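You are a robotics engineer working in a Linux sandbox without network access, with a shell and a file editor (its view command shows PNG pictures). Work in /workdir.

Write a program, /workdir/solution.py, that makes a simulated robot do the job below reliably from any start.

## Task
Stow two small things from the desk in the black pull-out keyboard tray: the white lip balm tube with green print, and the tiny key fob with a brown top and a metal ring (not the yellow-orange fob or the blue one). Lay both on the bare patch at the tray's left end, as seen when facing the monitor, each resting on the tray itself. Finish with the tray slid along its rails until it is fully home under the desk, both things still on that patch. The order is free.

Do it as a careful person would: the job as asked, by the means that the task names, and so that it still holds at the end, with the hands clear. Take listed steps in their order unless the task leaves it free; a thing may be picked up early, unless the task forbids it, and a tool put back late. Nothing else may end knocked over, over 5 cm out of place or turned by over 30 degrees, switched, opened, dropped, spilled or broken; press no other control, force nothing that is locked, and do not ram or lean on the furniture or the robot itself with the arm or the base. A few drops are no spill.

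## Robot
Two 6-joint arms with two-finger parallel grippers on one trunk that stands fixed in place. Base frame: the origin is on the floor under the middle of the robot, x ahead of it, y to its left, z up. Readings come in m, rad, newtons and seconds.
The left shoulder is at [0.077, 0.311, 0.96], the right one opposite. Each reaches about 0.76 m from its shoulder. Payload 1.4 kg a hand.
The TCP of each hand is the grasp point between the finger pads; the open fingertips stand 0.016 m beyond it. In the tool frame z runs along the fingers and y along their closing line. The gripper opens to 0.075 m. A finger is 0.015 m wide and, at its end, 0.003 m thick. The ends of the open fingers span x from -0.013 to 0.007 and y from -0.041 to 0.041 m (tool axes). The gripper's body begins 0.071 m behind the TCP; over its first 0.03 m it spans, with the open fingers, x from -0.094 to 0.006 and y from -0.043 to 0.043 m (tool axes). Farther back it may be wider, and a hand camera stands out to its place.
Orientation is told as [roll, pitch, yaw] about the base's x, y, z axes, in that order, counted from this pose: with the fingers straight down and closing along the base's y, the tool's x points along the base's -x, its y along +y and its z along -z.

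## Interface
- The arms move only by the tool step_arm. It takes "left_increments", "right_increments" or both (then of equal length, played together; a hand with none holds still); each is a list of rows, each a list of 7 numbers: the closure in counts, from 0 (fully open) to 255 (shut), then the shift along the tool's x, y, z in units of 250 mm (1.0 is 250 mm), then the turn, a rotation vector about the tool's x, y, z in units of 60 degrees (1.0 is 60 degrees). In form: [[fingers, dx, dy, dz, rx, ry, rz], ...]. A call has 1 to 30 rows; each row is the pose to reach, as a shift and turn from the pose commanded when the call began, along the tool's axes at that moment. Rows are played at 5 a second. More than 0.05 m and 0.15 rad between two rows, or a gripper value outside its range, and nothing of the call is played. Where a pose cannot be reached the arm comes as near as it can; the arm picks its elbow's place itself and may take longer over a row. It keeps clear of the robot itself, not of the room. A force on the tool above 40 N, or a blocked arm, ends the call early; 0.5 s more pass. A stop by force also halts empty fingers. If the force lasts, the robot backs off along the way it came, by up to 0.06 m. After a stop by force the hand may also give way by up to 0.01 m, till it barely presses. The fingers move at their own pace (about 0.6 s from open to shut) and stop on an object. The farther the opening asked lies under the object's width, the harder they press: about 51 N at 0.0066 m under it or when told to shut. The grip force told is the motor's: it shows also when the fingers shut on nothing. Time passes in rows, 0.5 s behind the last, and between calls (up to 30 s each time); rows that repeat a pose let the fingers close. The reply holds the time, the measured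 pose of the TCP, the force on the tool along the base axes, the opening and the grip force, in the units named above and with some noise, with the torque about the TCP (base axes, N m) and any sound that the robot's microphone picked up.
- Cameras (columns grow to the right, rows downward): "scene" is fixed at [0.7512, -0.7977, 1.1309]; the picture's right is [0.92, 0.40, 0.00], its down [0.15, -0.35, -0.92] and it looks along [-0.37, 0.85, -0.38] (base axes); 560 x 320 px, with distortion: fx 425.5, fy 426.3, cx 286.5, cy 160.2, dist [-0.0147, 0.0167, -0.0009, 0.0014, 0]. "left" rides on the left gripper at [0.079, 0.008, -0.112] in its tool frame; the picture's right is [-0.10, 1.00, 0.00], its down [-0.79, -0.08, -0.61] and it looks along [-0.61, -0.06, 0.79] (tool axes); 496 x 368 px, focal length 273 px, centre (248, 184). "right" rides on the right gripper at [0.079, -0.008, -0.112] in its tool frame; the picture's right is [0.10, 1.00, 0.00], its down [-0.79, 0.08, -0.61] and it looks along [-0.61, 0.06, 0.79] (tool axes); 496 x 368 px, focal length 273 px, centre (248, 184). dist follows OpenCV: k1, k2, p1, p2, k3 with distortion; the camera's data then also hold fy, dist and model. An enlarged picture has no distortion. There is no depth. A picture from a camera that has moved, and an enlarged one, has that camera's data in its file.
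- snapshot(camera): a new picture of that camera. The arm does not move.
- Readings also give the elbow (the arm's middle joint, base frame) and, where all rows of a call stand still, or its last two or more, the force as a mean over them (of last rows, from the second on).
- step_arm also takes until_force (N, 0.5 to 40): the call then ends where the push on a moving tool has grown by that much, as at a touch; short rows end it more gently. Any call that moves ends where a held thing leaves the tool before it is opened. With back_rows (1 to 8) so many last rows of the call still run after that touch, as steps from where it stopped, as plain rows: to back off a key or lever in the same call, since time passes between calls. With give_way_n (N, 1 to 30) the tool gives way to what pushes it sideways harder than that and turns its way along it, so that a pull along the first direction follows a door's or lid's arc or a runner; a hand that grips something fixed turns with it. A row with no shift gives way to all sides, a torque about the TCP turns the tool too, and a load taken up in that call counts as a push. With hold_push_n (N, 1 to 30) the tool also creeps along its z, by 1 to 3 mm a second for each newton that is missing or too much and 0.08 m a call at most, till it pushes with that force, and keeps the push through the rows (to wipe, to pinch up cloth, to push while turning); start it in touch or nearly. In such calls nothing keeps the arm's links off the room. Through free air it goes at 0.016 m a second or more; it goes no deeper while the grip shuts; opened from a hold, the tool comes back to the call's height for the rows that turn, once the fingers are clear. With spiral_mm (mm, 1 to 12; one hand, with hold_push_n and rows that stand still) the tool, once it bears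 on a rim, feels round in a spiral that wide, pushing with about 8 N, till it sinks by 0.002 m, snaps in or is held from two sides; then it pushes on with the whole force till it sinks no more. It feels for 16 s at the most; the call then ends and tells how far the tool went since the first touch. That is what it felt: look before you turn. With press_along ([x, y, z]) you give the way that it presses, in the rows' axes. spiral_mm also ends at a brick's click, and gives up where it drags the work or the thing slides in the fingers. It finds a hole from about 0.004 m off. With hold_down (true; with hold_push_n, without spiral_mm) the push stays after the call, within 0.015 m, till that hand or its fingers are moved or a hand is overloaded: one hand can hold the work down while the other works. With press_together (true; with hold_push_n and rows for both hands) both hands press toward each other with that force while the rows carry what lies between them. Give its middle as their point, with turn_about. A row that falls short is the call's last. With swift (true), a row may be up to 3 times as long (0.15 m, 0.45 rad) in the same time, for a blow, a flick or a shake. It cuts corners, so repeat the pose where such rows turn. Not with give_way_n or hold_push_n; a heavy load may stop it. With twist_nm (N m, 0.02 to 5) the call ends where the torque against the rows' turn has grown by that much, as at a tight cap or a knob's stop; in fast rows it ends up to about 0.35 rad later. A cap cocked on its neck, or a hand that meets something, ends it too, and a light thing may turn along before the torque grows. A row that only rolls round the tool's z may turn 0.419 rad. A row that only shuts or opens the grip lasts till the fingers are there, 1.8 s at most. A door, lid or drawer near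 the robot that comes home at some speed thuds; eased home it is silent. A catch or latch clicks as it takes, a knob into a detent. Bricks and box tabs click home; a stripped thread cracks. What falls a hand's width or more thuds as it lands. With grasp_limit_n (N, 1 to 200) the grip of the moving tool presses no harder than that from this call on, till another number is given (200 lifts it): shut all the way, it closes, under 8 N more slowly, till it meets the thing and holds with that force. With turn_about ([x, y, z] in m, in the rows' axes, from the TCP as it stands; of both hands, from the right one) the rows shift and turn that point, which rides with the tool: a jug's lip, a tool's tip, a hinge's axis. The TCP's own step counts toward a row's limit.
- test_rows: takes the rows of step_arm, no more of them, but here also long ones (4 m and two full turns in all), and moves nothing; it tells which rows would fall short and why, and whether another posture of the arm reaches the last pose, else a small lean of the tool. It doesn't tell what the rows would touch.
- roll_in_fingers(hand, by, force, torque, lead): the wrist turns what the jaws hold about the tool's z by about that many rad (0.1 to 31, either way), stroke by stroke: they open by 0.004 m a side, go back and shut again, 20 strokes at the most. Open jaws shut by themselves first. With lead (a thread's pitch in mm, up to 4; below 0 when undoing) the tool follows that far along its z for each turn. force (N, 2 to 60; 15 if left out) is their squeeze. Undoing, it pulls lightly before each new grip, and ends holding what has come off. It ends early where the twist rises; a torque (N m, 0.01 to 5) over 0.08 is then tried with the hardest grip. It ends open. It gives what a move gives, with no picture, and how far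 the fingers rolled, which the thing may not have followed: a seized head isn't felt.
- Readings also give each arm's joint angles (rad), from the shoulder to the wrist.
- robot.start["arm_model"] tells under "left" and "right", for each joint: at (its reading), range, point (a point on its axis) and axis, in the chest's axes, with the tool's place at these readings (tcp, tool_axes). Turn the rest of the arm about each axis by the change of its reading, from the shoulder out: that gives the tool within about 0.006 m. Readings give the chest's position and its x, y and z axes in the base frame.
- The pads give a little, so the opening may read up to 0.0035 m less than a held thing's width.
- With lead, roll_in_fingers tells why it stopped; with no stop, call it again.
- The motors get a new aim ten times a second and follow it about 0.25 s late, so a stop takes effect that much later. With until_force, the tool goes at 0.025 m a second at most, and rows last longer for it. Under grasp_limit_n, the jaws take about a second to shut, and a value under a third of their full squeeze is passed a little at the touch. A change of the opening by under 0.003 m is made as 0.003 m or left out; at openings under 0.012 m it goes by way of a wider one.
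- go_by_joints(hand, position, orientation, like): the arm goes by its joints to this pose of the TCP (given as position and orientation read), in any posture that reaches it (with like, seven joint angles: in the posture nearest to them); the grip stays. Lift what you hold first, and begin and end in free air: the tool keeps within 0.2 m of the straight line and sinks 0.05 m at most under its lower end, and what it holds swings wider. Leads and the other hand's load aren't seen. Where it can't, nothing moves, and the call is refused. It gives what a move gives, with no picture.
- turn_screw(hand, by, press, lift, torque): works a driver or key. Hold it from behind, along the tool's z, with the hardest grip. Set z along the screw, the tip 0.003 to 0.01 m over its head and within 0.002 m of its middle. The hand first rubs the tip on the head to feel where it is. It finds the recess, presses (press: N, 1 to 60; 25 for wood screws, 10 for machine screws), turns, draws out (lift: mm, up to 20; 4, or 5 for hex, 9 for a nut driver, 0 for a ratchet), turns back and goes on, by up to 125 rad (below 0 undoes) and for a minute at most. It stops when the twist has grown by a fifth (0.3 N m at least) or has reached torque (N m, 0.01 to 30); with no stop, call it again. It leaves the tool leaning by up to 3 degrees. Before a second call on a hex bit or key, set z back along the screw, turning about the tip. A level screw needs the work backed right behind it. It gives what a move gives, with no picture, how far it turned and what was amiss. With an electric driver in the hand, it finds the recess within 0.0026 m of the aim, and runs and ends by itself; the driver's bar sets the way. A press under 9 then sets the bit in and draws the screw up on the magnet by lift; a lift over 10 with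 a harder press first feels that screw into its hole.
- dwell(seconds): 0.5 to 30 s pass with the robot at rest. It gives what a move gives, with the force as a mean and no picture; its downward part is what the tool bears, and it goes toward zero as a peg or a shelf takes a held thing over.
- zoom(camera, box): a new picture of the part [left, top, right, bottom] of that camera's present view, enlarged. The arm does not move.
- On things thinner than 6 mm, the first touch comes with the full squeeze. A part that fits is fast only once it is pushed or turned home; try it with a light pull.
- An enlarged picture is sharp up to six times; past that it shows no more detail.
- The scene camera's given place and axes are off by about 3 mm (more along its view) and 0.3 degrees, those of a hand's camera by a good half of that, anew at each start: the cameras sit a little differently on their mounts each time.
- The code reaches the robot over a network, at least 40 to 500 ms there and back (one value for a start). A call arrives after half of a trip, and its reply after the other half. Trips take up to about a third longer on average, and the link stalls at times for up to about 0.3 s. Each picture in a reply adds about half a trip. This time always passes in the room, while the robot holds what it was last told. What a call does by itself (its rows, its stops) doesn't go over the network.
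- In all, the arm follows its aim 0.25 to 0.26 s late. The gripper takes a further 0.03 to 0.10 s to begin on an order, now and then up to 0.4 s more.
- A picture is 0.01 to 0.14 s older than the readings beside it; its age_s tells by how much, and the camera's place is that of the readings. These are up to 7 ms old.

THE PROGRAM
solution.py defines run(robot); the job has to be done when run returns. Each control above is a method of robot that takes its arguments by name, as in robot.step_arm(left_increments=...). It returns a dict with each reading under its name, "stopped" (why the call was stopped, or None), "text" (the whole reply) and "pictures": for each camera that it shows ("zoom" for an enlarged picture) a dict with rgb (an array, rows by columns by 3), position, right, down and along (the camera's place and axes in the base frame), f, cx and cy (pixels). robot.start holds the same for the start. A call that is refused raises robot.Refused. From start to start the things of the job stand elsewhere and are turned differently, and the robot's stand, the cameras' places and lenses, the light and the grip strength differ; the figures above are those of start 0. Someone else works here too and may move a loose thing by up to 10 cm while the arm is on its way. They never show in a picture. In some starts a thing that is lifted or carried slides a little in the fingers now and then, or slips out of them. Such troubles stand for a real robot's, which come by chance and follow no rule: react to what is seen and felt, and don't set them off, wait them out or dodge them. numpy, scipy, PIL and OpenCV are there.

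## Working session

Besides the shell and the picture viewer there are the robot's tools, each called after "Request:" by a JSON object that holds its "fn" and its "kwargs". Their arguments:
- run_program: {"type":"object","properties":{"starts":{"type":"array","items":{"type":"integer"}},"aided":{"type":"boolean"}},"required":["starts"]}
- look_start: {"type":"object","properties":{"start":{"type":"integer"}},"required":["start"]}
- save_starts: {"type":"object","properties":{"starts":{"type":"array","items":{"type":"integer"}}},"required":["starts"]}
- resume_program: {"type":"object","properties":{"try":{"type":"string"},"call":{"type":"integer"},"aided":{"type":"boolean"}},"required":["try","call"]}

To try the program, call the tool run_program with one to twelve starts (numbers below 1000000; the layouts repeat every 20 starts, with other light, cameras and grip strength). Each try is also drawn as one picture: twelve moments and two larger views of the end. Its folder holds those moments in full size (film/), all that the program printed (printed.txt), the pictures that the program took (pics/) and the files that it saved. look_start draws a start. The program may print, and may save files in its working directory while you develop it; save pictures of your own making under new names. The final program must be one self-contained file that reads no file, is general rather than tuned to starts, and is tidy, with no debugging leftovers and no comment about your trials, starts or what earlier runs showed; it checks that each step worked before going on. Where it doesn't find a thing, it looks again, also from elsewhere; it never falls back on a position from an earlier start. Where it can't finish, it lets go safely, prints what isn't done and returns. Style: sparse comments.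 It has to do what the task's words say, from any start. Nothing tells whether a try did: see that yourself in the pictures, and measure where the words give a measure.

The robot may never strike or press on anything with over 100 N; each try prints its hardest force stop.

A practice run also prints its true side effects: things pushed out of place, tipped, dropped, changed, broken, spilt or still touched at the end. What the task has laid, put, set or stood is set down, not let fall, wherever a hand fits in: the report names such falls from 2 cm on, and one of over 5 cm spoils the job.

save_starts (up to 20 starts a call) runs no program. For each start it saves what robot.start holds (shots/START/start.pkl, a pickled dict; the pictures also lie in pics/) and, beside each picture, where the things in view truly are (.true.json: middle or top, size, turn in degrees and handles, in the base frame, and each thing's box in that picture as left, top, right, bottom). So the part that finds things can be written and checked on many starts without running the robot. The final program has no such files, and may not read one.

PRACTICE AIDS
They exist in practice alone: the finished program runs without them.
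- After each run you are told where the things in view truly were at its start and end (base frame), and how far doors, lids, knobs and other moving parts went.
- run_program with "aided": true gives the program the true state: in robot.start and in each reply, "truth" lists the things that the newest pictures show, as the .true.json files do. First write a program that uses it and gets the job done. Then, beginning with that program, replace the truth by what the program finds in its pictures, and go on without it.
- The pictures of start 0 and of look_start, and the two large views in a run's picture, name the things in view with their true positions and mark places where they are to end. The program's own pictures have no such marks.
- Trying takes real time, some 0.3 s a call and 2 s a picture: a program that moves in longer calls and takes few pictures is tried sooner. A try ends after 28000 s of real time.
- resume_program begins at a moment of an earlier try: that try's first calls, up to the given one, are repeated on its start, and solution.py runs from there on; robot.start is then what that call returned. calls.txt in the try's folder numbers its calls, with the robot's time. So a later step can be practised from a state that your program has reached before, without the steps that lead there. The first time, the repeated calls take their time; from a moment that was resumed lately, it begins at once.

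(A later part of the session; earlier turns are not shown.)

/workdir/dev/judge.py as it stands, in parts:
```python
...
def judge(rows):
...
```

Request:
{"fn": "run_program", "kwargs": {"starts": [3010,3011,3012,3013,3014,3015,3016,3017,3018,3019]}}

```text
start 3010: the program ran to its end; ended at 275 s after 153 calls; force stops 0; side effects: none; picture: runs/037_start3010/film.png
truly, at the start (base frame, m): lip balm middle [0.396, 0.17, 0.715], turned -45.0 degrees; keyboard tray top [0.416, -0.048, 0.568], turned -45.0 degrees; brown key fob middle [0.436, 0.284, 0.712], turned 82.0 degrees; keyboard tray middle [0.643, -0.213, 0.558], slid to 0.24 (shut 0.0, open 0.24); lip balm cap middle [0.378, 0.15, 0.715], turned -45.0 degrees; brown key fob's button middle [0.428, 0.297, 0.72], slid to -0.0 (shut 0.0, open 0.004); left ctrl key middle [0.426, -0.146, 0.593], slid to -0.0 (shut 0.0, open 0.004); left shift key middle [0.446, -0.14, 0.594], slid to -0.0 (shut 0.0, open 0.004); caps lock key middle [0.457, -0.123, 0.595], slid to -0.0 (shut 0.0, open 0.004); system key middle [0.443, -0.163, 0.593], slid to -0.0 (shut 0.0, open 0.004); Tab key middle [0.468, -0.108, 0.597], slid to -0.0 (shut 0.0, open 0.004); microphone boom swivel middle [0.443, 0.512, 0.977], turned to -0.0 degrees (shut 0.0, open 60.0); tick key middle [0.479, -0.091, 0.598], slid to -0.0 (shut 0.0, open 0.004); A key middle [0.475, -0.141, 0.595], slid to -0.0 (shut 0.0, open 0.004); Z key middle [0.468, -0.162, 0.594], slid to -0.0 (shut 0.0, open 0.004); left Alt key middle [0.46, -0.18, 0.593], slid to -0.0 (shut 0.0, open 0.004)
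truly, at the end (base frame, m): lip balm middle [0.544, 0.122, 0.576], turned -46.0 degrees; keyboard tray top [0.586, 0.122, 0.568], turned -45.0 degrees; brown key fob middle [0.563, 0.08, 0.573], turned 44.0 degrees; keyboard tray middle [0.813, -0.043, 0.558], slid to 0.0 (shut 0.0, open 0.24); left Alt key middle [0.629, -0.01, 0.593], slid to -0.0 (shut 0.0, open 0.004); space key middle [0.679, -0.061, 0.593], slid to -0.0 (shut 0.0, open 0.004); system key middle [0.612, 0.007, 0.593], slid to -0.0 (shut 0.0, open 0.004); left ctrl key middle [0.596, 0.023, 0.593], slid to -0.0 (shut 0.0, open 0.004); C key middle [0.664, -0.019, 0.594], slid to -0.0 (shut 0.0, open 0.004); V key middle [0.678, -0.032, 0.594], slid to -0.0 (shut 0.0, open 0.004); X key middle [0.651, -0.005, 0.594], slid to -0.0 (shut 0.0, open 0.004); B key middle [0.691, -0.046, 0.594], slid to -0.0 (shut 0.0, open 0.004); Z key middle [0.638, 0.008, 0.594], slid to -0.0 (shut 0.0, open 0.004); right Alt key middle [0.729, -0.112, 0.593], slid to -0.0 (shut 0.0, open 0.004); N key middle [0.704, -0.059, 0.594], slid to -0.0 (shut 0.0, open 0.004); M key middle [0.718, -0.073, 0.594], slid to -0.0 (shut 0.0, open 0.004)
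truly, parts that move: keyboard tray slides from 0 (shut) to 240 (open) mm: 240 at the start, -0 to 240 on the way, 0 at the end; brown key fob's button slides from 0 (shut) to 4 (open) mm: -0 at the start, -0 to -0 on the way, -0 at the end; left ctrl key slides from 0 (shut) to 4 (open) mm: -0 at the start, -0 to -0 on the way, -0 at the end; left shift key slides from 0 (shut) to 4 (open) mm: -0 at the start, -0 to -0 on the way, -0 at the end; caps lock key slides from 0 (shut) to 4 (open) mm: -0 at the start, -0 to -0 on the way, -0 at the end; system key slides from 0 (shut) to 4 (open) mm: -0 at the start, -0 to -0 on the way, -0 at the end; Tab key slides from 0 (shut) to 4 (open) mm: -0 at the start, -0 to -0 on the way, -0 at the end; microphone boom swivel turns from 0 (shut) to 60 (open) degrees: -0 at the start, -0 to -0 on the way, -0 at the end
Done: the key fob and the lip balm lie on the patch, and the tray is home.

start 3011: the program ran to its end; ended at 256 s after 163 calls; force stops 0; side effects: none; picture: runs/037_start3011/film.png
truly, at the start (base frame, m): lip balm middle [0.432, 0.205, 0.715], turned -45.0 degrees; keyboard tray top [0.451, -0.012, 0.568], turned -45.0 degrees; brown key fob middle [0.414, 0.402, 0.712], turned -111.0 degrees; keyboard tray middle [0.678, -0.178, 0.558], slid to 0.24 (shut 0.0, open 0.24); lip balm cap middle [0.413, 0.186, 0.715], turned -45.0 degrees; brown key fob's button middle [0.419, 0.387, 0.72], slid to -0.0 (shut 0.0, open 0.004); white remote's on button middle [0.573, 0.284, 0.723], slid to -0.0 (shut 0.0, open 0.001); white remote's cooler button middle [0.588, 0.27, 0.723], slid to -0.0 (shut 0.0, open 0.001); microphone boom swivel middle [0.479, 0.548, 0.977], turned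 to -0.0 degrees (shut 0.0, open 60.0); left ctrl key middle [0.462, -0.111, 0.593], slid to -0.0 (shut 0.0, open 0.004); left shift key middle [0.482, -0.104, 0.594], slid to -0.0 (shut 0.0, open 0.004); caps lock key middle [0.492, -0.088, 0.595], slid to -0.0 (shut 0.0, open 0.004); microphone boom wing knob middle [0.458, 0.568, 0.979], turned to 0.0 degrees (shut 0.0, open 90.0); system key middle [0.478, -0.128, 0.593], slid to -0.0 (shut 0.0, open 0.004); Tab key middle [0.504, -0.072, 0.597], slid to -0.0 (shut 0.0, open 0.004); left clamp knob middle [0.477, 0.127, 0.637], turned to 0.0 degrees (shut 0.0, open 90.0)
truly, at the end (base frame, m): lip balm middle [0.585, 0.146, 0.576], turned -49.0 degrees; keyboard tray top [0.621, 0.157, 0.568], turned -45.0 degrees; brown key fob middle [0.61, 0.113, 0.573], turned -171.0 degrees; keyboard tray middle [0.848, -0.008, 0.558], slid to 0.0 (shut 0.0, open 0.24); left clamp knob middle [0.477, 0.127, 0.637], turned to 0.0 degrees (shut 0.0, open 90.0); left ctrl key middle [0.631, 0.059, 0.593], slid to -0.0 (shut 0.0, open 0.004); system key middle [0.648, 0.042, 0.593], slid to -0.0 (shut 0.0, open 0.004); lip balm cap middle [0.565, 0.129, 0.576], turned -49.0 degrees; brown key fob's button middle [0.6, 0.101, 0.581], slid to -0.0 (shut 0.0, open 0.004); left Alt key middle [0.664, 0.025, 0.593], slid to -0.0 (shut 0.0, open 0.004); left shift key middle [0.651, 0.065, 0.594], slid to -0.0 (shut 0.0, open 0.004); Z key middle [0.673, 0.043, 0.594], slid to -0.0 (shut 0.0, open 0.004); X key middle [0.686, 0.03, 0.594], slid to -0.0 (shut 0.0, open 0.004); caps lock key middle [0.661, 0.082, 0.595], slid to -0.0 (shut 0.0, open 0.004); C key middle [0.699, 0.016, 0.594], slid to -0.0 (shut 0.0, open 0.004);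 A key middle [0.68, 0.063, 0.595], slid to -0.0 (shut 0.0, open 0.004)
truly, parts that move: keyboard tray slides from 0 (shut) to 240 (open) mm: 240 at the start, -0 to 240 on the way, 0 at the end; brown key fob's button slides from 0 (shut) to 4 (open) mm: -0 at the start, -0 to -0 on the way, -0 at the end; white remote's on button slides from 0 (shut) to 1 (open) mm: -0 at the start, -0 to -0 on the way, -0 at the end; white remote's cooler button slides from 0 (shut) to 1 (open) mm: -0 at the start, -0 to -0 on the way, -0 at the end; microphone boom swivel turns from 0 (shut) to 60 (open) degrees: -0 at the start, -0 to -0 on the way, -0 at the end; left ctrl key slides from 0 (shut) to 4 (open) mm: -0 at the start, -0 to -0 on the way, -0 at the end; left shift key slides from 0 (shut) to 4 (open) mm: -0 at the start, -0 to -0 on the way, -0 at the end; caps lock key slides from 0 (shut) to 4 (open) mm: -0 at the start, -0 to -0 on the way, -0 at the end
Done: the key fob and the lip balm lie on the patch, and the tray is home.

start 3012: the program ran to its end; ended at 240 s after 158 calls; force stops 0; side effects: none; picture: runs/037_start3012/film.png
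truly, at the start (base frame, m): lip balm middle [0.361, 0.134, 0.715], turned -45.0 degrees; keyboard tray top [0.381, -0.083, 0.568], turned -45.0 degrees; brown key fob middle [0.367, 0.346, 0.712], turned -133.0 degrees; keyboard tray middle [0.608, -0.249, 0.558], slid to 0.24 (shut 0.0, open 0.24); lip balm cap middle [0.342, 0.115, 0.715], turned -45.0 degrees; brown key fob's button middle [0.367, 0.331, 0.72], slid to -0.0 (shut 0.0, open 0.004); white remote's on button middle [0.503, 0.213, 0.723], slid to -0.0 (shut 0.0, open 0.001); white remote's cooler button middle [0.517, 0.199, 0.723], slid to -0.0 (shut 0.0, open 0.001); white remote's warmer button middle [0.522, 0.216, 0.723], slid to -0.0 (shut 0.0, open 0.001); white remote's mode button middle [0.537, 0.202, 0.723], slid to -0.0 (shut 0.0, open 0.001); white remote control middle [0.553, 0.197, 0.715], turned 72.0 degrees; microphone boom swivel middle [0.408, 0.477, 0.977], turned to -0.0 degrees (shut 0.0, open 60.0); left clamp knob middle [0.407, 0.056, 0.637], turned to 0.0 degrees (shut 0.0, open 90.0); microphone boom middle [0.435, 0.492, 1.003], turned to -0.0 degrees (shut 0.0, open 35.0); left speaker grille middle [0.626, 0.359, 0.849], turned -44.0 degrees; microphone stand middle [0.43, 0.492, 0.834], turned -45.0 degrees
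truly, at the end (base frame, m): lip balm middle [0.511, 0.078, 0.576], turned -47.0 degrees; brown key fob middle [0.55, 0.057, 0.573], turned -161.0 degrees; keyboard tray middle [0.777, -0.079, 0.558], slid to 0.0 (shut 0.0, open 0.24); space key middle [0.644, -0.096, 0.593], slid to -0.0 (shut 0.0, open 0.004); right Alt key middle [0.694, -0.147, 0.593], slid to -0.0 (shut 0.0, open 0.004); Fn key middle [0.711, -0.164, 0.593], slid to -0.0 (shut 0.0, open 0.004); left Alt key middle [0.594, -0.046, 0.593], slid to -0.0 (shut 0.0, open 0.004); menu key middle [0.727, -0.181, 0.593], slid to -0.0 (shut 0.0, open 0.004); system key middle [0.577, -0.029, 0.593], slid to -0.0 (shut 0.0, open 0.004); right ctrl key middle [0.744, -0.198, 0.593], slid to -0.0 (shut 0.0, open 0.004); left ctrl key middle [0.56, -0.012, 0.593], slid to -0.0 (shut 0.0, open 0.004); right shift key middle [0.748, -0.174, 0.594], slid to -0.0 (shut 0.0, open 0.004); left key middle [0.763, -0.216, 0.593], slid to -0.0 (shut 0.0, open 0.004); keyboard middle [0.71, -0.092, 0.58], turned -45.0 degrees; down key middle [0.776, -0.23, 0.593], slid to -0.0 (shut 0.0, open 0.004); right key middle [0.789, -0.243, 0.593], slid to -0.0 (shut 0.0, open 0.004)
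truly, parts that move: keyboard tray slides from 0 (shut) to 240 (open) mm: 240 at the start, -0 to 240 on the way, 0 at the end; brown key fob's button slides from 0 (shut) to 4 (open) mm: -0 at the start, -0 to -0 on the way, -0 at the end; white remote's on button slides from 0 (shut) to 1 (open) mm: -0 at the start, -0 to -0 on the way, -0 at the end; white remote's cooler button slides from 0 (shut) to 1 (open) mm: -0 at the start, -0 to -0 on the way, -0 at the end; white remote's warmer button slides from 0 (shut) to 1 (open) mm: -0 at the start, -0 to -0 on the way, -0 at the end; white remote's mode button slides from 0 (shut) to 1 (open) mm: -0 at the start, -0 to -0 on the way, -0 at the end; microphone boom swivel turns from 0 (shut) to 60 (open) degrees: -0 at the start, -0 to -0 on the way, -0 at the end; left clamp knob turns from 0 (shut) to 90 (open) degrees: 0 at the start, 0 to 0 on the way, 0 at the end
Done: the key fob and the lip balm lie on the patch, and the tray is home.

start 3013: the program ran to its end; ended at 261 s after 186 calls; force stops 0; side effects: none; picture: runs/037_start3013/film.png
truly, at the start (base frame, m): lip balm middle [0.432, 0.134, 0.715], turned -45.0 degrees; keyboard tray top [0.451, -0.083, 0.568], turned -45.0 degrees; brown key fob middle [0.513, 0.258, 0.712], turned -134.0 degrees; keyboard tray middle [0.678, -0.249, 0.558], slid to 0.24 (shut 0.0, open 0.24); lip balm cap middle [0.413, 0.115, 0.715], turned -45.0 degrees; white remote's on button middle [0.573, 0.213, 0.723], slid to -0.0 (shut 0.0, open 0.001); white remote's cooler button middle [0.588, 0.199, 0.723], slid to -0.0 (shut 0.0, open 0.001); white remote's warmer button middle [0.593, 0.215, 0.723], slid to -0.0 (shut 0.0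, open 0.001); white remote's mode button middle [0.608, 0.202, 0.723], slid to -0.0 (shut 0.0, open 0.001); left clamp knob middle [0.477, 0.056, 0.637], turned to 0.0 degrees (shut 0.0, open 90.0); white remote control middle [0.624, 0.196, 0.715], turned 72.0 degrees; microphone boom swivel middle [0.479, 0.477, 0.977], turned to -0.0 degrees (shut 0.0, open 60.0); left ctrl key middle [0.461, -0.182, 0.593], slid to -0.0 (shut 0.0, open 0.004); left shift key middle [0.482, -0.175, 0.594], slid to -0.0 (shut 0.0, open 0.004); caps lock key middle [0.492, -0.158, 0.595], slid to -0.0 (shut 0.0, open 0.004); system key middle [0.478, -0.199, 0.593], slid to -0.0 (shut 0.0, open 0.004)
truly, at the end (base frame, m): lip balm middle [0.586, 0.089, 0.576], turned -48.0 degrees; brown key fob middle [0.601, 0.054, 0.573], turned -154.0 degrees; keyboard tray middle [0.848, -0.079, 0.558], slid to 0.0 (shut 0.0, open 0.24); left Alt key middle [0.664, -0.046, 0.593], slid to -0.0 (shut 0.0, open 0.004); system key middle [0.648, -0.029, 0.593], slid to -0.0 (shut 0.0, open 0.004); left ctrl key middle [0.631, -0.012, 0.593], slid to -0.0 (shut 0.0, open 0.004); space key middle [0.715, -0.097, 0.593], slid to -0.0 (shut 0.0, open 0.004); Z key middle [0.673, -0.028, 0.594], slid to -0.0 (shut 0.0, open 0.004); X key middle [0.686, -0.041, 0.594], slid to -0.0 (shut 0.0, open 0.004); left shift key middle [0.651, -0.006, 0.594], slid to -0.0 (shut 0.0, open 0.004); C key middle [0.7, -0.055, 0.594], slid to -0.0 (shut 0.0, open 0.004); V key middle [0.713, -0.068, 0.594], slid to -0.0 (shut 0.0, open 0.004); brown key fob's button middle [0.595, 0.039, 0.581], slid to -0.0 (shut 0.0, open 0.004); B key middle [0.726, -0.082, 0.594], slid to -0.0 (shut 0.0, open 0.004); left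 clamp knob middle [0.477, 0.056, 0.637], turned to 0.0 degrees (shut 0.0, open 90.0); N key middle [0.74, -0.095, 0.594], slid to -0.0 (shut 0.0, open 0.004)
truly, parts that move: keyboard tray slides from 0 (shut) to 240 (open) mm: 240 at the start, -0 to 240 on the way, 0 at the end; white remote's on button slides from 0 (shut) to 1 (open) mm: -0 at the start, -0 to -0 on the way, -0 at the end; white remote's cooler button slides from 0 (shut) to 1 (open) mm: -0 at the start, -0 to -0 on the way, -0 at the end; white remote's warmer button slides from 0 (shut) to 1 (open) mm: -0 at the start, -0 to -0 on the way, -0 at the end; white remote's mode button slides from 0 (shut) to 1 (open) mm: -0 at the start, -0 to -0 on the way, -0 at the end; left clamp knob turns from 0 (shut) to 90 (open) degrees: 0 at the start, 0 to 0 on the way, 0 at the end; microphone boom swivel turns from 0 (shut) to 60 (open) degrees: -0 at the start, -0 to -0 on the way, -0 at the end; left ctrl key slides from 0 (shut) to 4 (open) mm: -0 at the start, -0 to -0 on the way, -0 at the end
Done: the key fob and the lip balm lie on the patch, and the tray is home.

start 3014: the program ran to its end; ended at 237 s after 153 calls; force stops 1, the hardest at 40 N; side effects: none; picture: runs/037_start3014/film.png
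truly, at the start (base frame, m): lip balm middle [0.467, 0.099, 0.715], turned -45.0 degrees; keyboard tray top [0.487, -0.119, 0.568], turned -45.0 degrees; brown key fob middle [0.416, 0.157, 0.712], turned -26.0 degrees; keyboard tray middle [0.714, -0.284, 0.558], slid to 0.24 (shut 0.0, open 0.24); brown key fob's button middle [0.431, 0.161, 0.72], slid to -0.0 (shut 0.0, open 0.004); lip balm cap middle [0.448, 0.079, 0.715], turned -45.0 degrees; microphone boom swivel middle [0.514, 0.441, 0.977], turned to -0.0 degrees (shut 0.0, open 60.0); microphone boom wing knob middle [0.494, 0.462, 0.979], turned to 0.0 degrees (shut 0.0, open 90.0); microphone boom middle [0.542, 0.457, 1.003], turned to -0.0 degrees (shut 0.0, open 35.0); left clamp knob middle [0.513, 0.021, 0.637], turned to 0.0 degrees (shut 0.0, open 90.0); left ctrl key middle [0.497, -0.217, 0.593], slid to -0.0 (shut 0.0, open 0.004)
truly, at the end (base frame, m): lip balm middle [0.617, 0.049, 0.576], turned -55.0 degrees; brown key fob middle [0.639, 0.016, 0.573], turned -160.0 degrees; keyboard tray middle [0.883, -0.114, 0.558], slid to -0.0 (shut 0.0, open 0.24); left clamp knob middle [0.513, 0.021, 0.637], turned to 0.0 degrees (shut 0.0, open 90.0); left ctrl key middle [0.666, -0.048, 0.593], slid to -0.0 (shut 0.0, open 0.004); system key middle [0.683, -0.064, 0.593], slid to -0.0 (shut 0.0, open 0.004); left Alt key middle [0.7, -0.081, 0.593], slid to -0.0 (shut 0.0, open 0.004); brown key fob's button middle [0.632, 0.003, 0.581], slid to -0.0 (shut 0.0, open 0.004); lip balm cap middle [0.596, 0.033, 0.576], turned -55.0 degrees; left shift key middle [0.687, -0.041, 0.594], slid to -0.0 (shut 0.0, open 0.004); Z key middle [0.708, -0.063, 0.594], slid to -0.0 (shut 0.0,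 open 0.004); caps lock key middle [0.697, -0.024, 0.595], slid to -0.0 (shut 0.0, open 0.004); space key middle [0.75, -0.132, 0.593], slid to -0.0 (shut 0.0, open 0.004); A key middle [0.715, -0.043, 0.595], slid to -0.0 (shut 0.0, open 0.004); S key middle [0.729, -0.056, 0.595], slid to -0.0 (shut 0.0, open 0.004); D key middle [0.742, -0.07, 0.595], slid to -0.0 (shut 0.0, open 0.004)
truly, parts that move: keyboard tray slides from 0 (shut) to 240 (open) mm: 240 at the start, -0 to 240 on the way, -0 at the end; brown key fob's button slides from 0 (shut) to 4 (open) mm: -0 at the start, -0 to -0 on the way, -0 at the end; microphone boom swivel turns from 0 (shut) to 60 (open) degrees: -0 at the start, -0 to -0 on the way, -0 at the end; microphone boom wing knob turns from 0 (shut) to 90 (open) degrees: 0 at the start, 0 to 0 on the way, 0 at the end; microphone boom turns from 0 (shut) to 35 (open) degrees: -0 at the start, -0 to -0 on the way, -0 at the end; left clamp knob turns from 0 (shut) to 90 (open) degrees: 0 at the start, 0 to 0 on the way, 0 at the end; left ctrl key slides from 0 (shut) to 4 (open) mm: -0 at the start, -0 to -0 on the way, -0 at the end; left shift key slides from 0 (shut) to 4 (open) mm: -0 at the start, -0 to -0 on the way, -0 at the end
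Done: the key fob and the lip balm lie on the patch, and the tray is home.

start 3015: the program ran to its end; ended at 257 s after 155 calls; force stops 1, the hardest at 40 N; side effects: none; picture: runs/037_start3015/film.png
truly, at the start (base frame, m): lip balm middle [0.432, 0.134, 0.715], turned -45.0 degrees; keyboard tray top [0.451, -0.083, 0.568], turned -45.0 degrees; brown key fob middle [0.462, 0.284, 0.712], turned -168.0 degrees; keyboard tray middle [0.678, -0.249, 0.558], slid to 0.24 (shut 0.0, open 0.24); lip balm cap middle [0.413, 0.115, 0.715], turned -45.0 degrees; brown key fob's button middle [0.453, 0.271, 0.72], slid to -0.0 (shut 0.0, open 0.004); microphone boom swivel middle [0.479, 0.477, 0.977], turned to -0.0 degrees (shut 0.0, open 60.0); microphone boom wing knob middle [0.458, 0.497, 0.979], turned to 0.0 degrees (shut 0.0, open 90.0); left clamp knob middle [0.477, 0.056, 0.637], turned to 0.0 degrees (shut 0.0, open 90.0); left ctrl key middle [0.462, -0.182, 0.593], slid to -0.0 (shut 0.0, open 0.004); left shift key middle [0.482, -0.175, 0.594], slid to -0.0 (shut 0.0, open 0.004); caps lock key middle [0.492, -0.158, 0.595], slid to -0.0 (shut 0.0, open 0.004); Tab key middle [0.504, -0.143, 0.597], slid to -0.0 (shut 0.0, open 0.004); microphone boom middle [0.506, 0.492, 1.003], turned to -0.0 degrees (shut 0.0, open 35.0); system key middle [0.478, -0.199, 0.593], slid to -0.0 (shut 0.0, open 0.004); tick key middle [0.514, -0.126, 0.598], slid to -0.0 (shut 0.0, open 0.004)
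truly, at the end (base frame, m): lip balm middle [0.583, 0.08, 0.576], turned -53.0 degrees; brown key fob middle [0.603, 0.036, 0.573], turned 30.0 degrees; keyboard tray middle [0.848, -0.079, 0.558], slid to -0.0 (shut 0.0, open 0.24); left Alt key middle [0.665, -0.046, 0.593], slid to -0.0 (shut 0.0, open 0.004); system key middle [0.648, -0.029, 0.593], slid to -0.0 (shut 0.0, open 0.004); left ctrl key middle [0.631, -0.012, 0.593], slid to -0.0 (shut 0.0, open 0.004); space key middle [0.715, -0.096, 0.593], slid to -0.0 (shut 0.0, open 0.004); Z key middle [0.673, -0.027, 0.594], slid to -0.0 (shut 0.0, open 0.004); X key middle [0.686, -0.041, 0.594], slid to -0.0 (shut 0.0, open 0.004); left shift key middle [0.651, -0.005, 0.594], slid to -0.0 (shut 0.0, open 0.004); C key middle [0.7, -0.054, 0.594], slid to -0.0 (shut 0.0, open 0.004); V key middle [0.713, -0.068, 0.594], slid to -0.0 (shut 0.0, open 0.004); B key middle [0.726, -0.081, 0.594], slid to -0.0 (shut 0.0, open 0.004); left clamp knob middle [0.477, 0.056, 0.637], turned to 0.0 degrees (shut 0.0, open 90.0); N key middle [0.74, -0.095, 0.594], slid to -0.0 (shut 0.0, open 0.004); A key middle [0.68, -0.007, 0.595], slid to -0.0 (shut 0.0, open 0.004)
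truly, parts that move: keyboard tray slides from 0 (shut) to 240 (open) mm: 240 at the start, -0 to 240 on the way, -0 at the end; brown key fob's button slides from 0 (shut) to 4 (open) mm: -0 at the start, -0 to -0 on the way, -0 at the end; microphone boom swivel turns from 0 (shut) to 60 (open) degrees: -0 at the start, -0 to -0 on the way, -0 at the end; microphone boom wing knob turns from 0 (shut) to 90 (open) degrees: 0 at the start, 0 to 0 on the way, 0 at the end; left clamp knob turns from 0 (shut) to 90 (open) degrees: 0 at the start, 0 to 0 on the way, 0 at the end; left ctrl key slides from 0 (shut) to 4 (open) mm: -0 at the start, -0 to -0 on the way, -0 at the end; left shift key slides from 0 (shut) to 4 (open) mm: -0 at the start, -0 to -0 on the way, -0 at the end; caps lock key slides from 0 (shut) to 4 (open) mm: -0 at the start, -0 to -0 on the way, -0 at the end
Done: the key fob and the lip balm lie on the patch, and the tray is home.

start 3016: the program ran to its end; ended at 337 s after 205 calls; force stops 0; side effects: none; picture: runs/037_start3016/film.png
truly, at the start (base frame, m): lip balm middle [0.467, 0.17, 0.715], turned -45.0 degrees; keyboard tray top [0.487, -0.048, 0.568], turned -45.0 degrees; brown key fob middle [0.411, 0.405, 0.712], turned -153.0 degrees; keyboard tray middle [0.714, -0.213, 0.558], slid to 0.24 (shut 0.0, open 0.24); lip balm cap middle [0.448, 0.15, 0.715], turned -45.0 degrees; brown key fob's button middle [0.405, 0.391, 0.72], slid to -0.0 (shut 0.0, open 0.004); white remote's on button middle [0.609, 0.248, 0.723], slid to -0.0 (shut 0.0, open 0.001); microphone boom swivel middle [0.514, 0.512, 0.977], turned to -0.0 degrees (shut 0.0, open 60.0); microphone boom wing knob middle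 [0.494, 0.532, 0.979], turned to 0.0 degrees (shut 0.0, open 90.0); left clamp knob middle [0.513, 0.091, 0.637], turned to 0.0 degrees (shut 0.0, open 90.0); microphone boom middle [0.541, 0.528, 1.003], turned to -0.0 degrees (shut 0.0, open 35.0); white remote control middle [0.659, 0.232, 0.715], turned 72.0 degrees; microphone stand middle [0.536, 0.527, 0.834], turned -45.0 degrees; left speaker grille middle [0.732, 0.394, 0.849], turned -44.0 degrees
truly, at the end (base frame, m): lip balm middle [0.621, 0.104, 0.576], turned -51.0 degrees; keyboard tray top [0.656, 0.122, 0.568], turned -45.0 degrees; brown key fob middle [0.7, 0.129, 0.573], turned -178.0 degrees; keyboard tray middle [0.883, -0.043, 0.558], slid to 0.0 (shut 0.0, open 0.24); left clamp knob middle [0.513, 0.091, 0.637], turned to 0.0 degrees (shut 0.0, open 90.0); lip balm cap middle [0.601, 0.087, 0.576], turned -51.0 degrees; left ctrl key middle [0.666, 0.023, 0.593], slid to -0.0 (shut 0.0, open 0.004); system key middle [0.683, 0.006, 0.593], slid to -0.0 (shut 0.0, open 0.004); left Alt key middle [0.7, -0.011, 0.593], slid to -0.0 (shut 0.0, open 0.004); left shift key middle [0.686, 0.03, 0.594], slid to -0.0 (shut 0.0, open 0.004); Z key middle [0.708, 0.008, 0.594], slid to -0.0 (shut 0.0, open 0.004); X key middle [0.721, -0.006, 0.594], slid to -0.0 (shut 0.0, open 0.004); caps lock key middle [0.697, 0.047, 0.595], slid to -0.0 (shut 0.0, open 0.004); C key middle [0.735, -0.019, 0.594], slid to -0.0 (shut 0.0, open 0.004); A key middle [0.715, 0.028, 0.595], slid to -0.0 (shut 0.0, open 0.004); space key middle [0.75, -0.061, 0.593], slid to -0.0 (shut 0.0, open 0.004)
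truly, parts that move: keyboard tray slides from 0 (shut) to 240 (open) mm: 240 at the start, -0 to 240 on the way, 0 at the end; brown key fob's button slides from 0 (shut) to 4 (open) mm: -0 at the start, -0 to -0 on the way, -0 at the end; white remote's on button slides from 0 (shut) to 1 (open) mm: -0 at the start, -0 to -0 on the way, -0 at the end; microphone boom swivel turns from 0 (shut) to 60 (open) degrees: -0 at the start, -0 to -0 on the way, -0 at the end; microphone boom wing knob turns from 0 (shut) to 90 (open) degrees: 0 at the start, 0 to 0 on the way, 0 at the end; left clamp knob turns from 0 (shut) to 90 (open) degrees: 0 at the start, 0 to 0 on the way, 0 at the end; microphone boom turns from 0 (shut) to 35 (open) degrees: -0 at the start, -0 to -0 on the way, -0 at the end; left ctrl key slides from 0 (shut) to 4 (open) mm: -0 at the start, -0 to -0 on the way, -0 at the end
Done: the key fob and the lip balm lie on the patch, and the tray is home.

start 3017: the program ran to its end; ended at 235 s after 177 calls; force stops 0; side effects: none; picture: runs/037_start3017/film.png
truly, at the start (base frame, m): lip balm middle [0.467, 0.099, 0.715], turned -45.0 degrees; keyboard tray top [0.487, -0.118, 0.568], turned -45.0 degrees; brown key fob middle [0.464, 0.257, 0.712], turned 95.0 degrees; keyboard tray middle [0.714, -0.284, 0.558], slid to 0.24 (shut 0.0, open 0.24); lip balm cap middle [0.448, 0.08, 0.715], turned -45.0 degrees; brown key fob's button middle [0.453, 0.267, 0.72], slid to -0.0 (shut 0.0, open 0.004); left clamp knob middle [0.513, 0.021, 0.637], turned to 0.0 degrees (shut 0.0, open 90.0); microphone boom swivel middle [0.514, 0.441, 0.977], turned to -0.0 degrees (shut 0.0, open 60.0); microphone boom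 wing knob middle [0.494, 0.462, 0.979], turned to 0.0 degrees (shut 0.0, open 90.0); microphone boom middle [0.541, 0.457, 1.003], turned to -0.0 degrees (shut 0.0, open 35.0); white remote control middle [0.659, 0.161, 0.715], turned 72.0 degrees
truly, at the end (base frame, m): lip balm middle [0.613, 0.057, 0.576], turned -48.0 degrees; keyboard tray top [0.656, 0.051, 0.568], turned -45.0 degrees; brown key fob middle [0.625, 0.017, 0.573], turned 45.0 degrees; keyboard tray middle [0.883, -0.114, 0.558], slid to -0.0 (shut 0.0, open 0.24); left clamp knob middle [0.513, 0.021, 0.637], turned to 0.0 degrees (shut 0.0, open 90.0); left ctrl key middle [0.666, -0.047, 0.593], slid to -0.0 (shut 0.0, open 0.004); system key middle [0.683, -0.064, 0.593], slid to -0.0 (shut 0.0, open 0.004); left Alt key middle [0.7, -0.081, 0.593], slid to -0.0 (shut 0.0, open 0.004); lip balm cap middle [0.594, 0.038, 0.576], turned -48.0 degrees; left shift key middle [0.687, -0.041, 0.594], slid to -0.0 (shut 0.0, open 0.004); Z key middle [0.708, -0.063, 0.594], slid to -0.0 (shut 0.0, open 0.004); X key middle [0.722, -0.076, 0.594], slid to -0.0 (shut 0.0, open 0.004); brown key fob's button middle [0.626, 0.033, 0.581], slid to -0.0 (shut 0.0, open 0.004); C key middle [0.735, -0.09, 0.594], slid to -0.0 (shut 0.0, open 0.004); caps lock key middle [0.697, -0.024, 0.595], slid to -0.0 (shut 0.0, open 0.004); space key middle [0.75, -0.132, 0.593], slid to -0.0 (shut 0.0, open 0.004)
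truly, parts that move: keyboard tray slides from 0 (shut) to 240 (open) mm: 240 at the start, -0 to 240 on the way, -0 at the end; brown key fob's button slides from 0 (shut) to 4 (open) mm: -0 at the start, -0 to -0 on the way, -0 at the end; left clamp knob turns from 0 (shut) to 90 (open) degrees: 0 at the start, 0 to 0 on the way, 0 at the end; microphone boom swivel turns from 0 (shut) to 60 (open) degrees: -0 at the start, -0 to -0 on the way, -0 at the end; microphone boom wing knob turns from 0 (shut) to 90 (open) degrees: 0 at the start, 0 to 0 on the way, 0 at the end; microphone boom turns from 0 (shut) to 35 (open) degrees: -0 at the start, -0 to -0 on the way, -0 at the end; left ctrl key slides from 0 (shut) to 4 (open) mm: -0 at the start, -0 to -0 on the way, -0 at the end; left shift key slides from 0 (shut) to 4 (open) mm: -0 at the start, -0 to -0 on the way, -0 at the end
Done: the key fob and the lip balm lie on the patch, and the tray is home.

start 3018: the program ran to its end; ended at 258 s after 152 calls; force stops 0; side effects: none; picture: runs/037_start3018/film.png
truly, at the start (base frame, m): lip balm middle [0.432, 0.134, 0.715], turned -45.0 degrees; keyboard tray top [0.451, -0.083, 0.568], turned -45.0 degrees; brown key fob middle [0.339, 0.251, 0.712], turned 44.0 degrees; keyboard tray middle [0.678, -0.249, 0.558], slid to 0.24 (shut 0.0, open 0.24); brown key fob's button middle [0.34, 0.266, 0.72], slid to -0.0 (shut 0.0, open 0.004); lip balm cap middle [0.413, 0.115, 0.715], turned -45.0 degrees; microphone boom middle [0.506, 0.492, 1.003], turned to -0.0 degrees (shut 0.0, open 35.0); left ctrl key middle [0.461, -0.182, 0.593], slid to -0.0 (shut 0.0, open 0.004); left clamp knob middle [0.477, 0.056, 0.637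], turned to 0.0 degrees (shut 0.0, open 90.0); left shift key middle [0.482, -0.175, 0.594], slid to -0.0 (shut 0.0, open 0.004); system key middle [0.478, -0.199, 0.593], slid to -0.0 (shut 0.0, open 0.004); caps lock key middle [0.492, -0.158, 0.595], slid to -0.0 (shut 0.0, open 0.004); Tab key middle [0.504, -0.143, 0.597], slid to -0.0 (shut 0.0, open 0.004); tick key middle [0.514, -0.127, 0.598], slid to -0.0 (shut 0.0, open 0.004); left Alt key middle [0.495, -0.216, 0.593], slid to -0.0 (shut 0.0, open 0.004); Z key middle [0.503, -0.197, 0.594], slid to -0.0 (shut 0.0, open 0.004)
truly, at the end (base frame, m): lip balm middle [0.576, 0.086, 0.576], turned -45.0 degrees; brown key fob middle [0.6, 0.034, 0.573], turned 37.0 degrees; keyboard tray middle [0.848, -0.079, 0.558], slid to -0.0 (shut 0.0, open 0.24); system key middle [0.648, -0.029, 0.593], slid to -0.0 (shut 0.0, open 0.004); left Alt key middle [0.664, -0.046, 0.593], slid to -0.0 (shut 0.0, open 0.004); left ctrl key middle [0.631, -0.012, 0.593], slid to -0.0 (shut 0.0, open 0.004); space key middle [0.715, -0.097, 0.593], slid to -0.0 (shut 0.0, open 0.004); Z key middle [0.673, -0.028, 0.594], slid to -0.0 (shut 0.0, open 0.004); left shift key middle [0.651, -0.006, 0.594], slid to -0.0 (shut 0.0, open 0.004); X key middle [0.686, -0.041, 0.594], slid to -0.0 (shut 0.0, open 0.004); C key middle [0.7, -0.055, 0.594], slid to -0.0 (shut 0.0, open 0.004); left clamp knob middle [0.477, 0.056, 0.637], turned to 0.0 degrees (shut 0.0, open 90.0); V key middle [0.713, -0.068, 0.594], slid to -0.0 (shut 0.0, open 0.004); B key middle [0.726, -0.082, 0.594], slid to -0.0 (shut 0.0, open 0.004); lip balm cap middle [0.557, 0.067, 0.576], turned -45.0 degrees; brown key fob's button middle [0.603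, 0.05, 0.581], slid to -0.0 (shut 0.0, open 0.004)
truly, parts that move: keyboard tray slides from 0 (shut) to 240 (open) mm: 240 at the start, -0 to 240 on the way, -0 at the end; brown key fob's button slides from 0 (shut) to 4 (open) mm: -0 at the start, -0 to -0 on the way, -0 at the end; microphone boom turns from 0 (shut) to 35 (open) degrees: -0 at the start, -0 to -0 on the way, -0 at the end; left ctrl key slides from 0 (shut) to 4 (open) mm: -0 at the start, -0 to -0 on the way, -0 at the end; left clamp knob turns from 0 (shut) to 90 (open) degrees: 0 at the start, 0 to 0 on the way, 0 at the end; left shift key slides from 0 (shut) to 4 (open) mm: -0 at the start, -0 to -0 on the way, -0 at the end; system key slides from 0 (shut) to 4 (open) mm: -0 at the start, -0 to -0 on the way, -0 at the end; caps lock key slides from 0 (shut) to 4 (open) mm: -0 at the start, -0 to -0 on the way, -0 at the end
Done: the key fob and the lip balm lie on the patch, and the tray is home.

start 3019: the program ran to its end; ended at 344 s after 229 calls; force stops 0; side effects: none; picture: runs/037_start3019/film.png
truly, at the start (base frame, m): lip balm middle [0.396, 0.099, 0.715], turned -45.0 degrees; keyboard tray top [0.416, -0.119, 0.568], turned -45.0 degrees; brown key fob middle [0.277, 0.255, 0.712], turned -51.0 degrees; keyboard tray middle [0.643, -0.284, 0.558], slid to 0.24 (shut 0.0, open 0.24); lip balm cap middle [0.378, 0.079, 0.715], turned -45.0 degrees; white remote's on button middle [0.538, 0.177, 0.723], slid to -0.0 (shut 0.0, open 0.001); white remote's cooler button middle [0.552, 0.163, 0.723], slid to -0.0 (shut 0.0, open 0.001); white remote's warmer button middle [0.558, 0.18, 0.723], slid to -0.0 (shut 0.0, open 0.001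); white remote's mode button middle [0.572, 0.166, 0.723], slid to -0.0 (shut 0.0, open 0.001); white remote control middle [0.588, 0.161, 0.715], turned 72.0 degrees; left clamp knob middle [0.442, 0.021, 0.637], turned to 0.0 degrees (shut 0.0, open 90.0); microphone boom swivel middle [0.444, 0.441, 0.977], turned to -0.0 degrees (shut 0.0, open 60.0); left speaker grille middle [0.662, 0.323, 0.849], turned -44.0 degrees; microphone boom middle [0.471, 0.457, 1.003], turned to -0.0 degrees (shut 0.0, open 35.0); microphone stand middle [0.465, 0.456, 0.834], turned -45.0 degrees; left ctrl key middle [0.426, -0.217, 0.593], slid to -0.0 (shut 0.0, open 0.004)
truly, at the end (base frame, m): lip balm middle [0.547, 0.044, 0.576], turned -50.0 degrees; keyboard tray top [0.586, 0.051, 0.568], turned -45.0 degrees; brown key fob middle [0.576, 0.009, 0.573], turned -167.0 degrees; keyboard tray middle [0.813, -0.114, 0.558], slid to 0.0 (shut 0.0, open 0.24); left Alt key middle [0.629, -0.081, 0.593], slid to -0.0 (shut 0.0, open 0.004); space key middle [0.679, -0.132, 0.593], slid to -0.0 (shut 0.0, open 0.004); system key middle [0.612, -0.065, 0.593], slid to -0.0 (shut 0.0, open 0.004); left ctrl key middle [0.596, -0.048, 0.593], slid to -0.0 (shut 0.0, open 0.004); C key middle [0.664, -0.09, 0.594], slid to -0.0 (shut 0.0, open 0.004); X key middle [0.651, -0.077, 0.594], slid to -0.0 (shut 0.0, open 0.004); V key middle [0.678, -0.104, 0.594], slid to -0.0 (shut 0.0, open 0.004); Z key middle [0.638, -0.063, 0.594], slid to -0.0 (shut 0.0, open 0.004); B key middle [0.691, -0.117, 0.594], slid to -0.0 (shut 0.0, open 0.004); N key middle [0.704, -0.131, 0.594], slid to -0.0 (shut 0.0, open 0.004); right Alt key middle [0.729, -0.183, 0.593], slid to -0.0 (shut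 0.0, open 0.004); left shift key middle [0.616, -0.041, 0.594], slid to -0.0 (shut 0.0, open 0.004)
truly, parts that move: keyboard tray slides from 0 (shut) to 240 (open) mm: 240 at the start, -0 to 240 on the way, 0 at the end; white remote's on button slides from 0 (shut) to 1 (open) mm: -0 at the start, -0 to -0 on the way, -0 at the end; white remote's cooler button slides from 0 (shut) to 1 (open) mm: -0 at the start, -0 to -0 on the way, -0 at the end; white remote's warmer button slides from 0 (shut) to 1 (open) mm: -0 at the start, -0 to -0 on the way, -0 at the end; white remote's mode button slides from 0 (shut) to 1 (open) mm: -0 at the start, -0 to -0 on the way, -0 at the end; left clamp knob turns from 0 (shut) to 90 (open) degrees: 0 at the start, 0 to 0 on the way, 0 at the end; microphone boom swivel turns from 0 (shut) to 60 (open) degrees: -0 at the start, -0 to -0 on the way, -0 at the end; microphone boom turns from 0 (shut) to 35 (open) degrees: -0 at the start, -0 to -0 on the way, -0 at the end
Done: the key fob and the lip balm lie on the patch, and the tray is home.
```

```bash
cd /workdir; ls; wc -l solution.py; cmp solution.py dev/final_v4.py && echo same; cd dev; cat judge.py; PYTHONPATH=.:.. python3 -c "
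from judge import judge
judge([(3010,(0.416,-0.048),(0.544,0.122),-46,(0.563,0.08),44),(3011,(0.451,-0.012),(0.585,0.146),-49,(0.61,0.113),-171),(3012,(0.381,-0.083),(0.511,0.078),-47,(0.55,0.057),-161),(3013,(0.451,-0.083),(0.586,0.089),-48,(0.601,0.054),-154),(3014,(0.487,-0.119),(0.617,0.049),-55,(0.639,0.016),-160),(3015,(0.451,-0.083),(0.583,0.08),-53,(0.603,0.036),30),(3016,(0.487,-0.048),(0.621,0.104),-51,(0.7,0.129),-178),(3017,(0.487,-0.118),(0.613,0.057),-48,(0.625,0.017),45),(3018,(0.451,-0.083),(0.576,0.086),-45,(0.6,0.034),37),(3019,(0.416,-0.119),(0.547,0.044),-50,(0.576,0.009),-167)])
"
```

```text
__pycache__
dev
pics
runs
shots
solution.py
start0
v
1188 solution.py
same
import numpy as np,sys
# start, start tray top, balm end, fob button end or None, fob middle, fob yaw
def judge(rows):
    for n,top,balm,byaw,fob,yaw in rows:
        c=np.array(top)+.1697
        def d(p): v=np.array(p)-c; return np.array([v[0]-v[1],v[0]+v[1]])/2**.5
        a=np.radians(byaw+45); R=np.array([[np.cos(a),-np.sin(a)],[np.sin(a),np.cos(a)]])
        b=d(balm)+np.array([(x,y) for x in(-.008,.008) for y in(-.04,.03)])@R.T
        a=np.radians(yaw-45); R=np.array([[np.cos(a),-np.sin(a)],[np.sin(a),np.cos(a)]])
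        foot=np.array([(-7.5,-7.5),(-7.5,7.5),(7.5,7.5),(16,4),(21,-29),(25.5,-25),(18.7,-27)])/1000-[.010,-.011]
        f=d(fob)+foot@R.T
        m=lambda p:(np.array([.052,.09])-np.abs(p)).min()*1000
        print(n,'balm',d(balm).round(3),f'margin {m(b):.0f} mm | fob',d(fob).round(3),f'margin {m(f):.0f} mm')
3010 balm [-0.03  -0.029] margin 14 mm | fob [ 0.013 -0.046] margin 23 mm
3011 balm [-0.017 -0.034] margin 16 mm | fob [ 0.024 -0.039] margin 16 mm
3012 balm [-0.022 -0.034] margin 16 mm | fob [ 0.021 -0.021] margin 17 mm
3013 balm [-0.026 -0.023] margin 16 mm | fob [ 0.009 -0.037] margin 27 mm
3014 balm [-0.027 -0.029] margin 10 mm | fob [ 0.012 -0.037] margin 26 mm
3015 balm [-0.022 -0.031] margin 17 mm | fob [ 0.023 -0.048] margin 17 mm
3016 balm [-0.013 -0.038] margin 12 mm | fob [0.025 0.036] margin 16 mm
3017 balm [-0.035 -0.027] margin 7 mm | fob [ 0.002 -0.047] margin 25 mm
3018 balm [-0.031 -0.032] margin 13 mm | fob [ 0.023 -0.052] margin 16 mm
3019 balm [-0.023 -0.032] margin 17 mm | fob [ 0.023 -0.036] margin 16 mm
```

```bash
cd /workdir; ls runs | tail -12; ls runs/037_start3016; cat runs/037_start3016/printed.txt; echo ----; cat runs/037_start3019/printed.txt
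```

```text
036_start2016
036_start829
037_start3010
037_start3011
037_start3012
037_start3013
037_start3014
037_start3015
037_start3016
037_start3017
037_start3018
037_start3019
calls.txt
film
film.png
pics
printed.txt
solution.py
Done: the key fob and the lip balm lie on the patch, and the tray is home.
----
Done: the key fob and the lip balm lie on the patch, and the tray is home.
```

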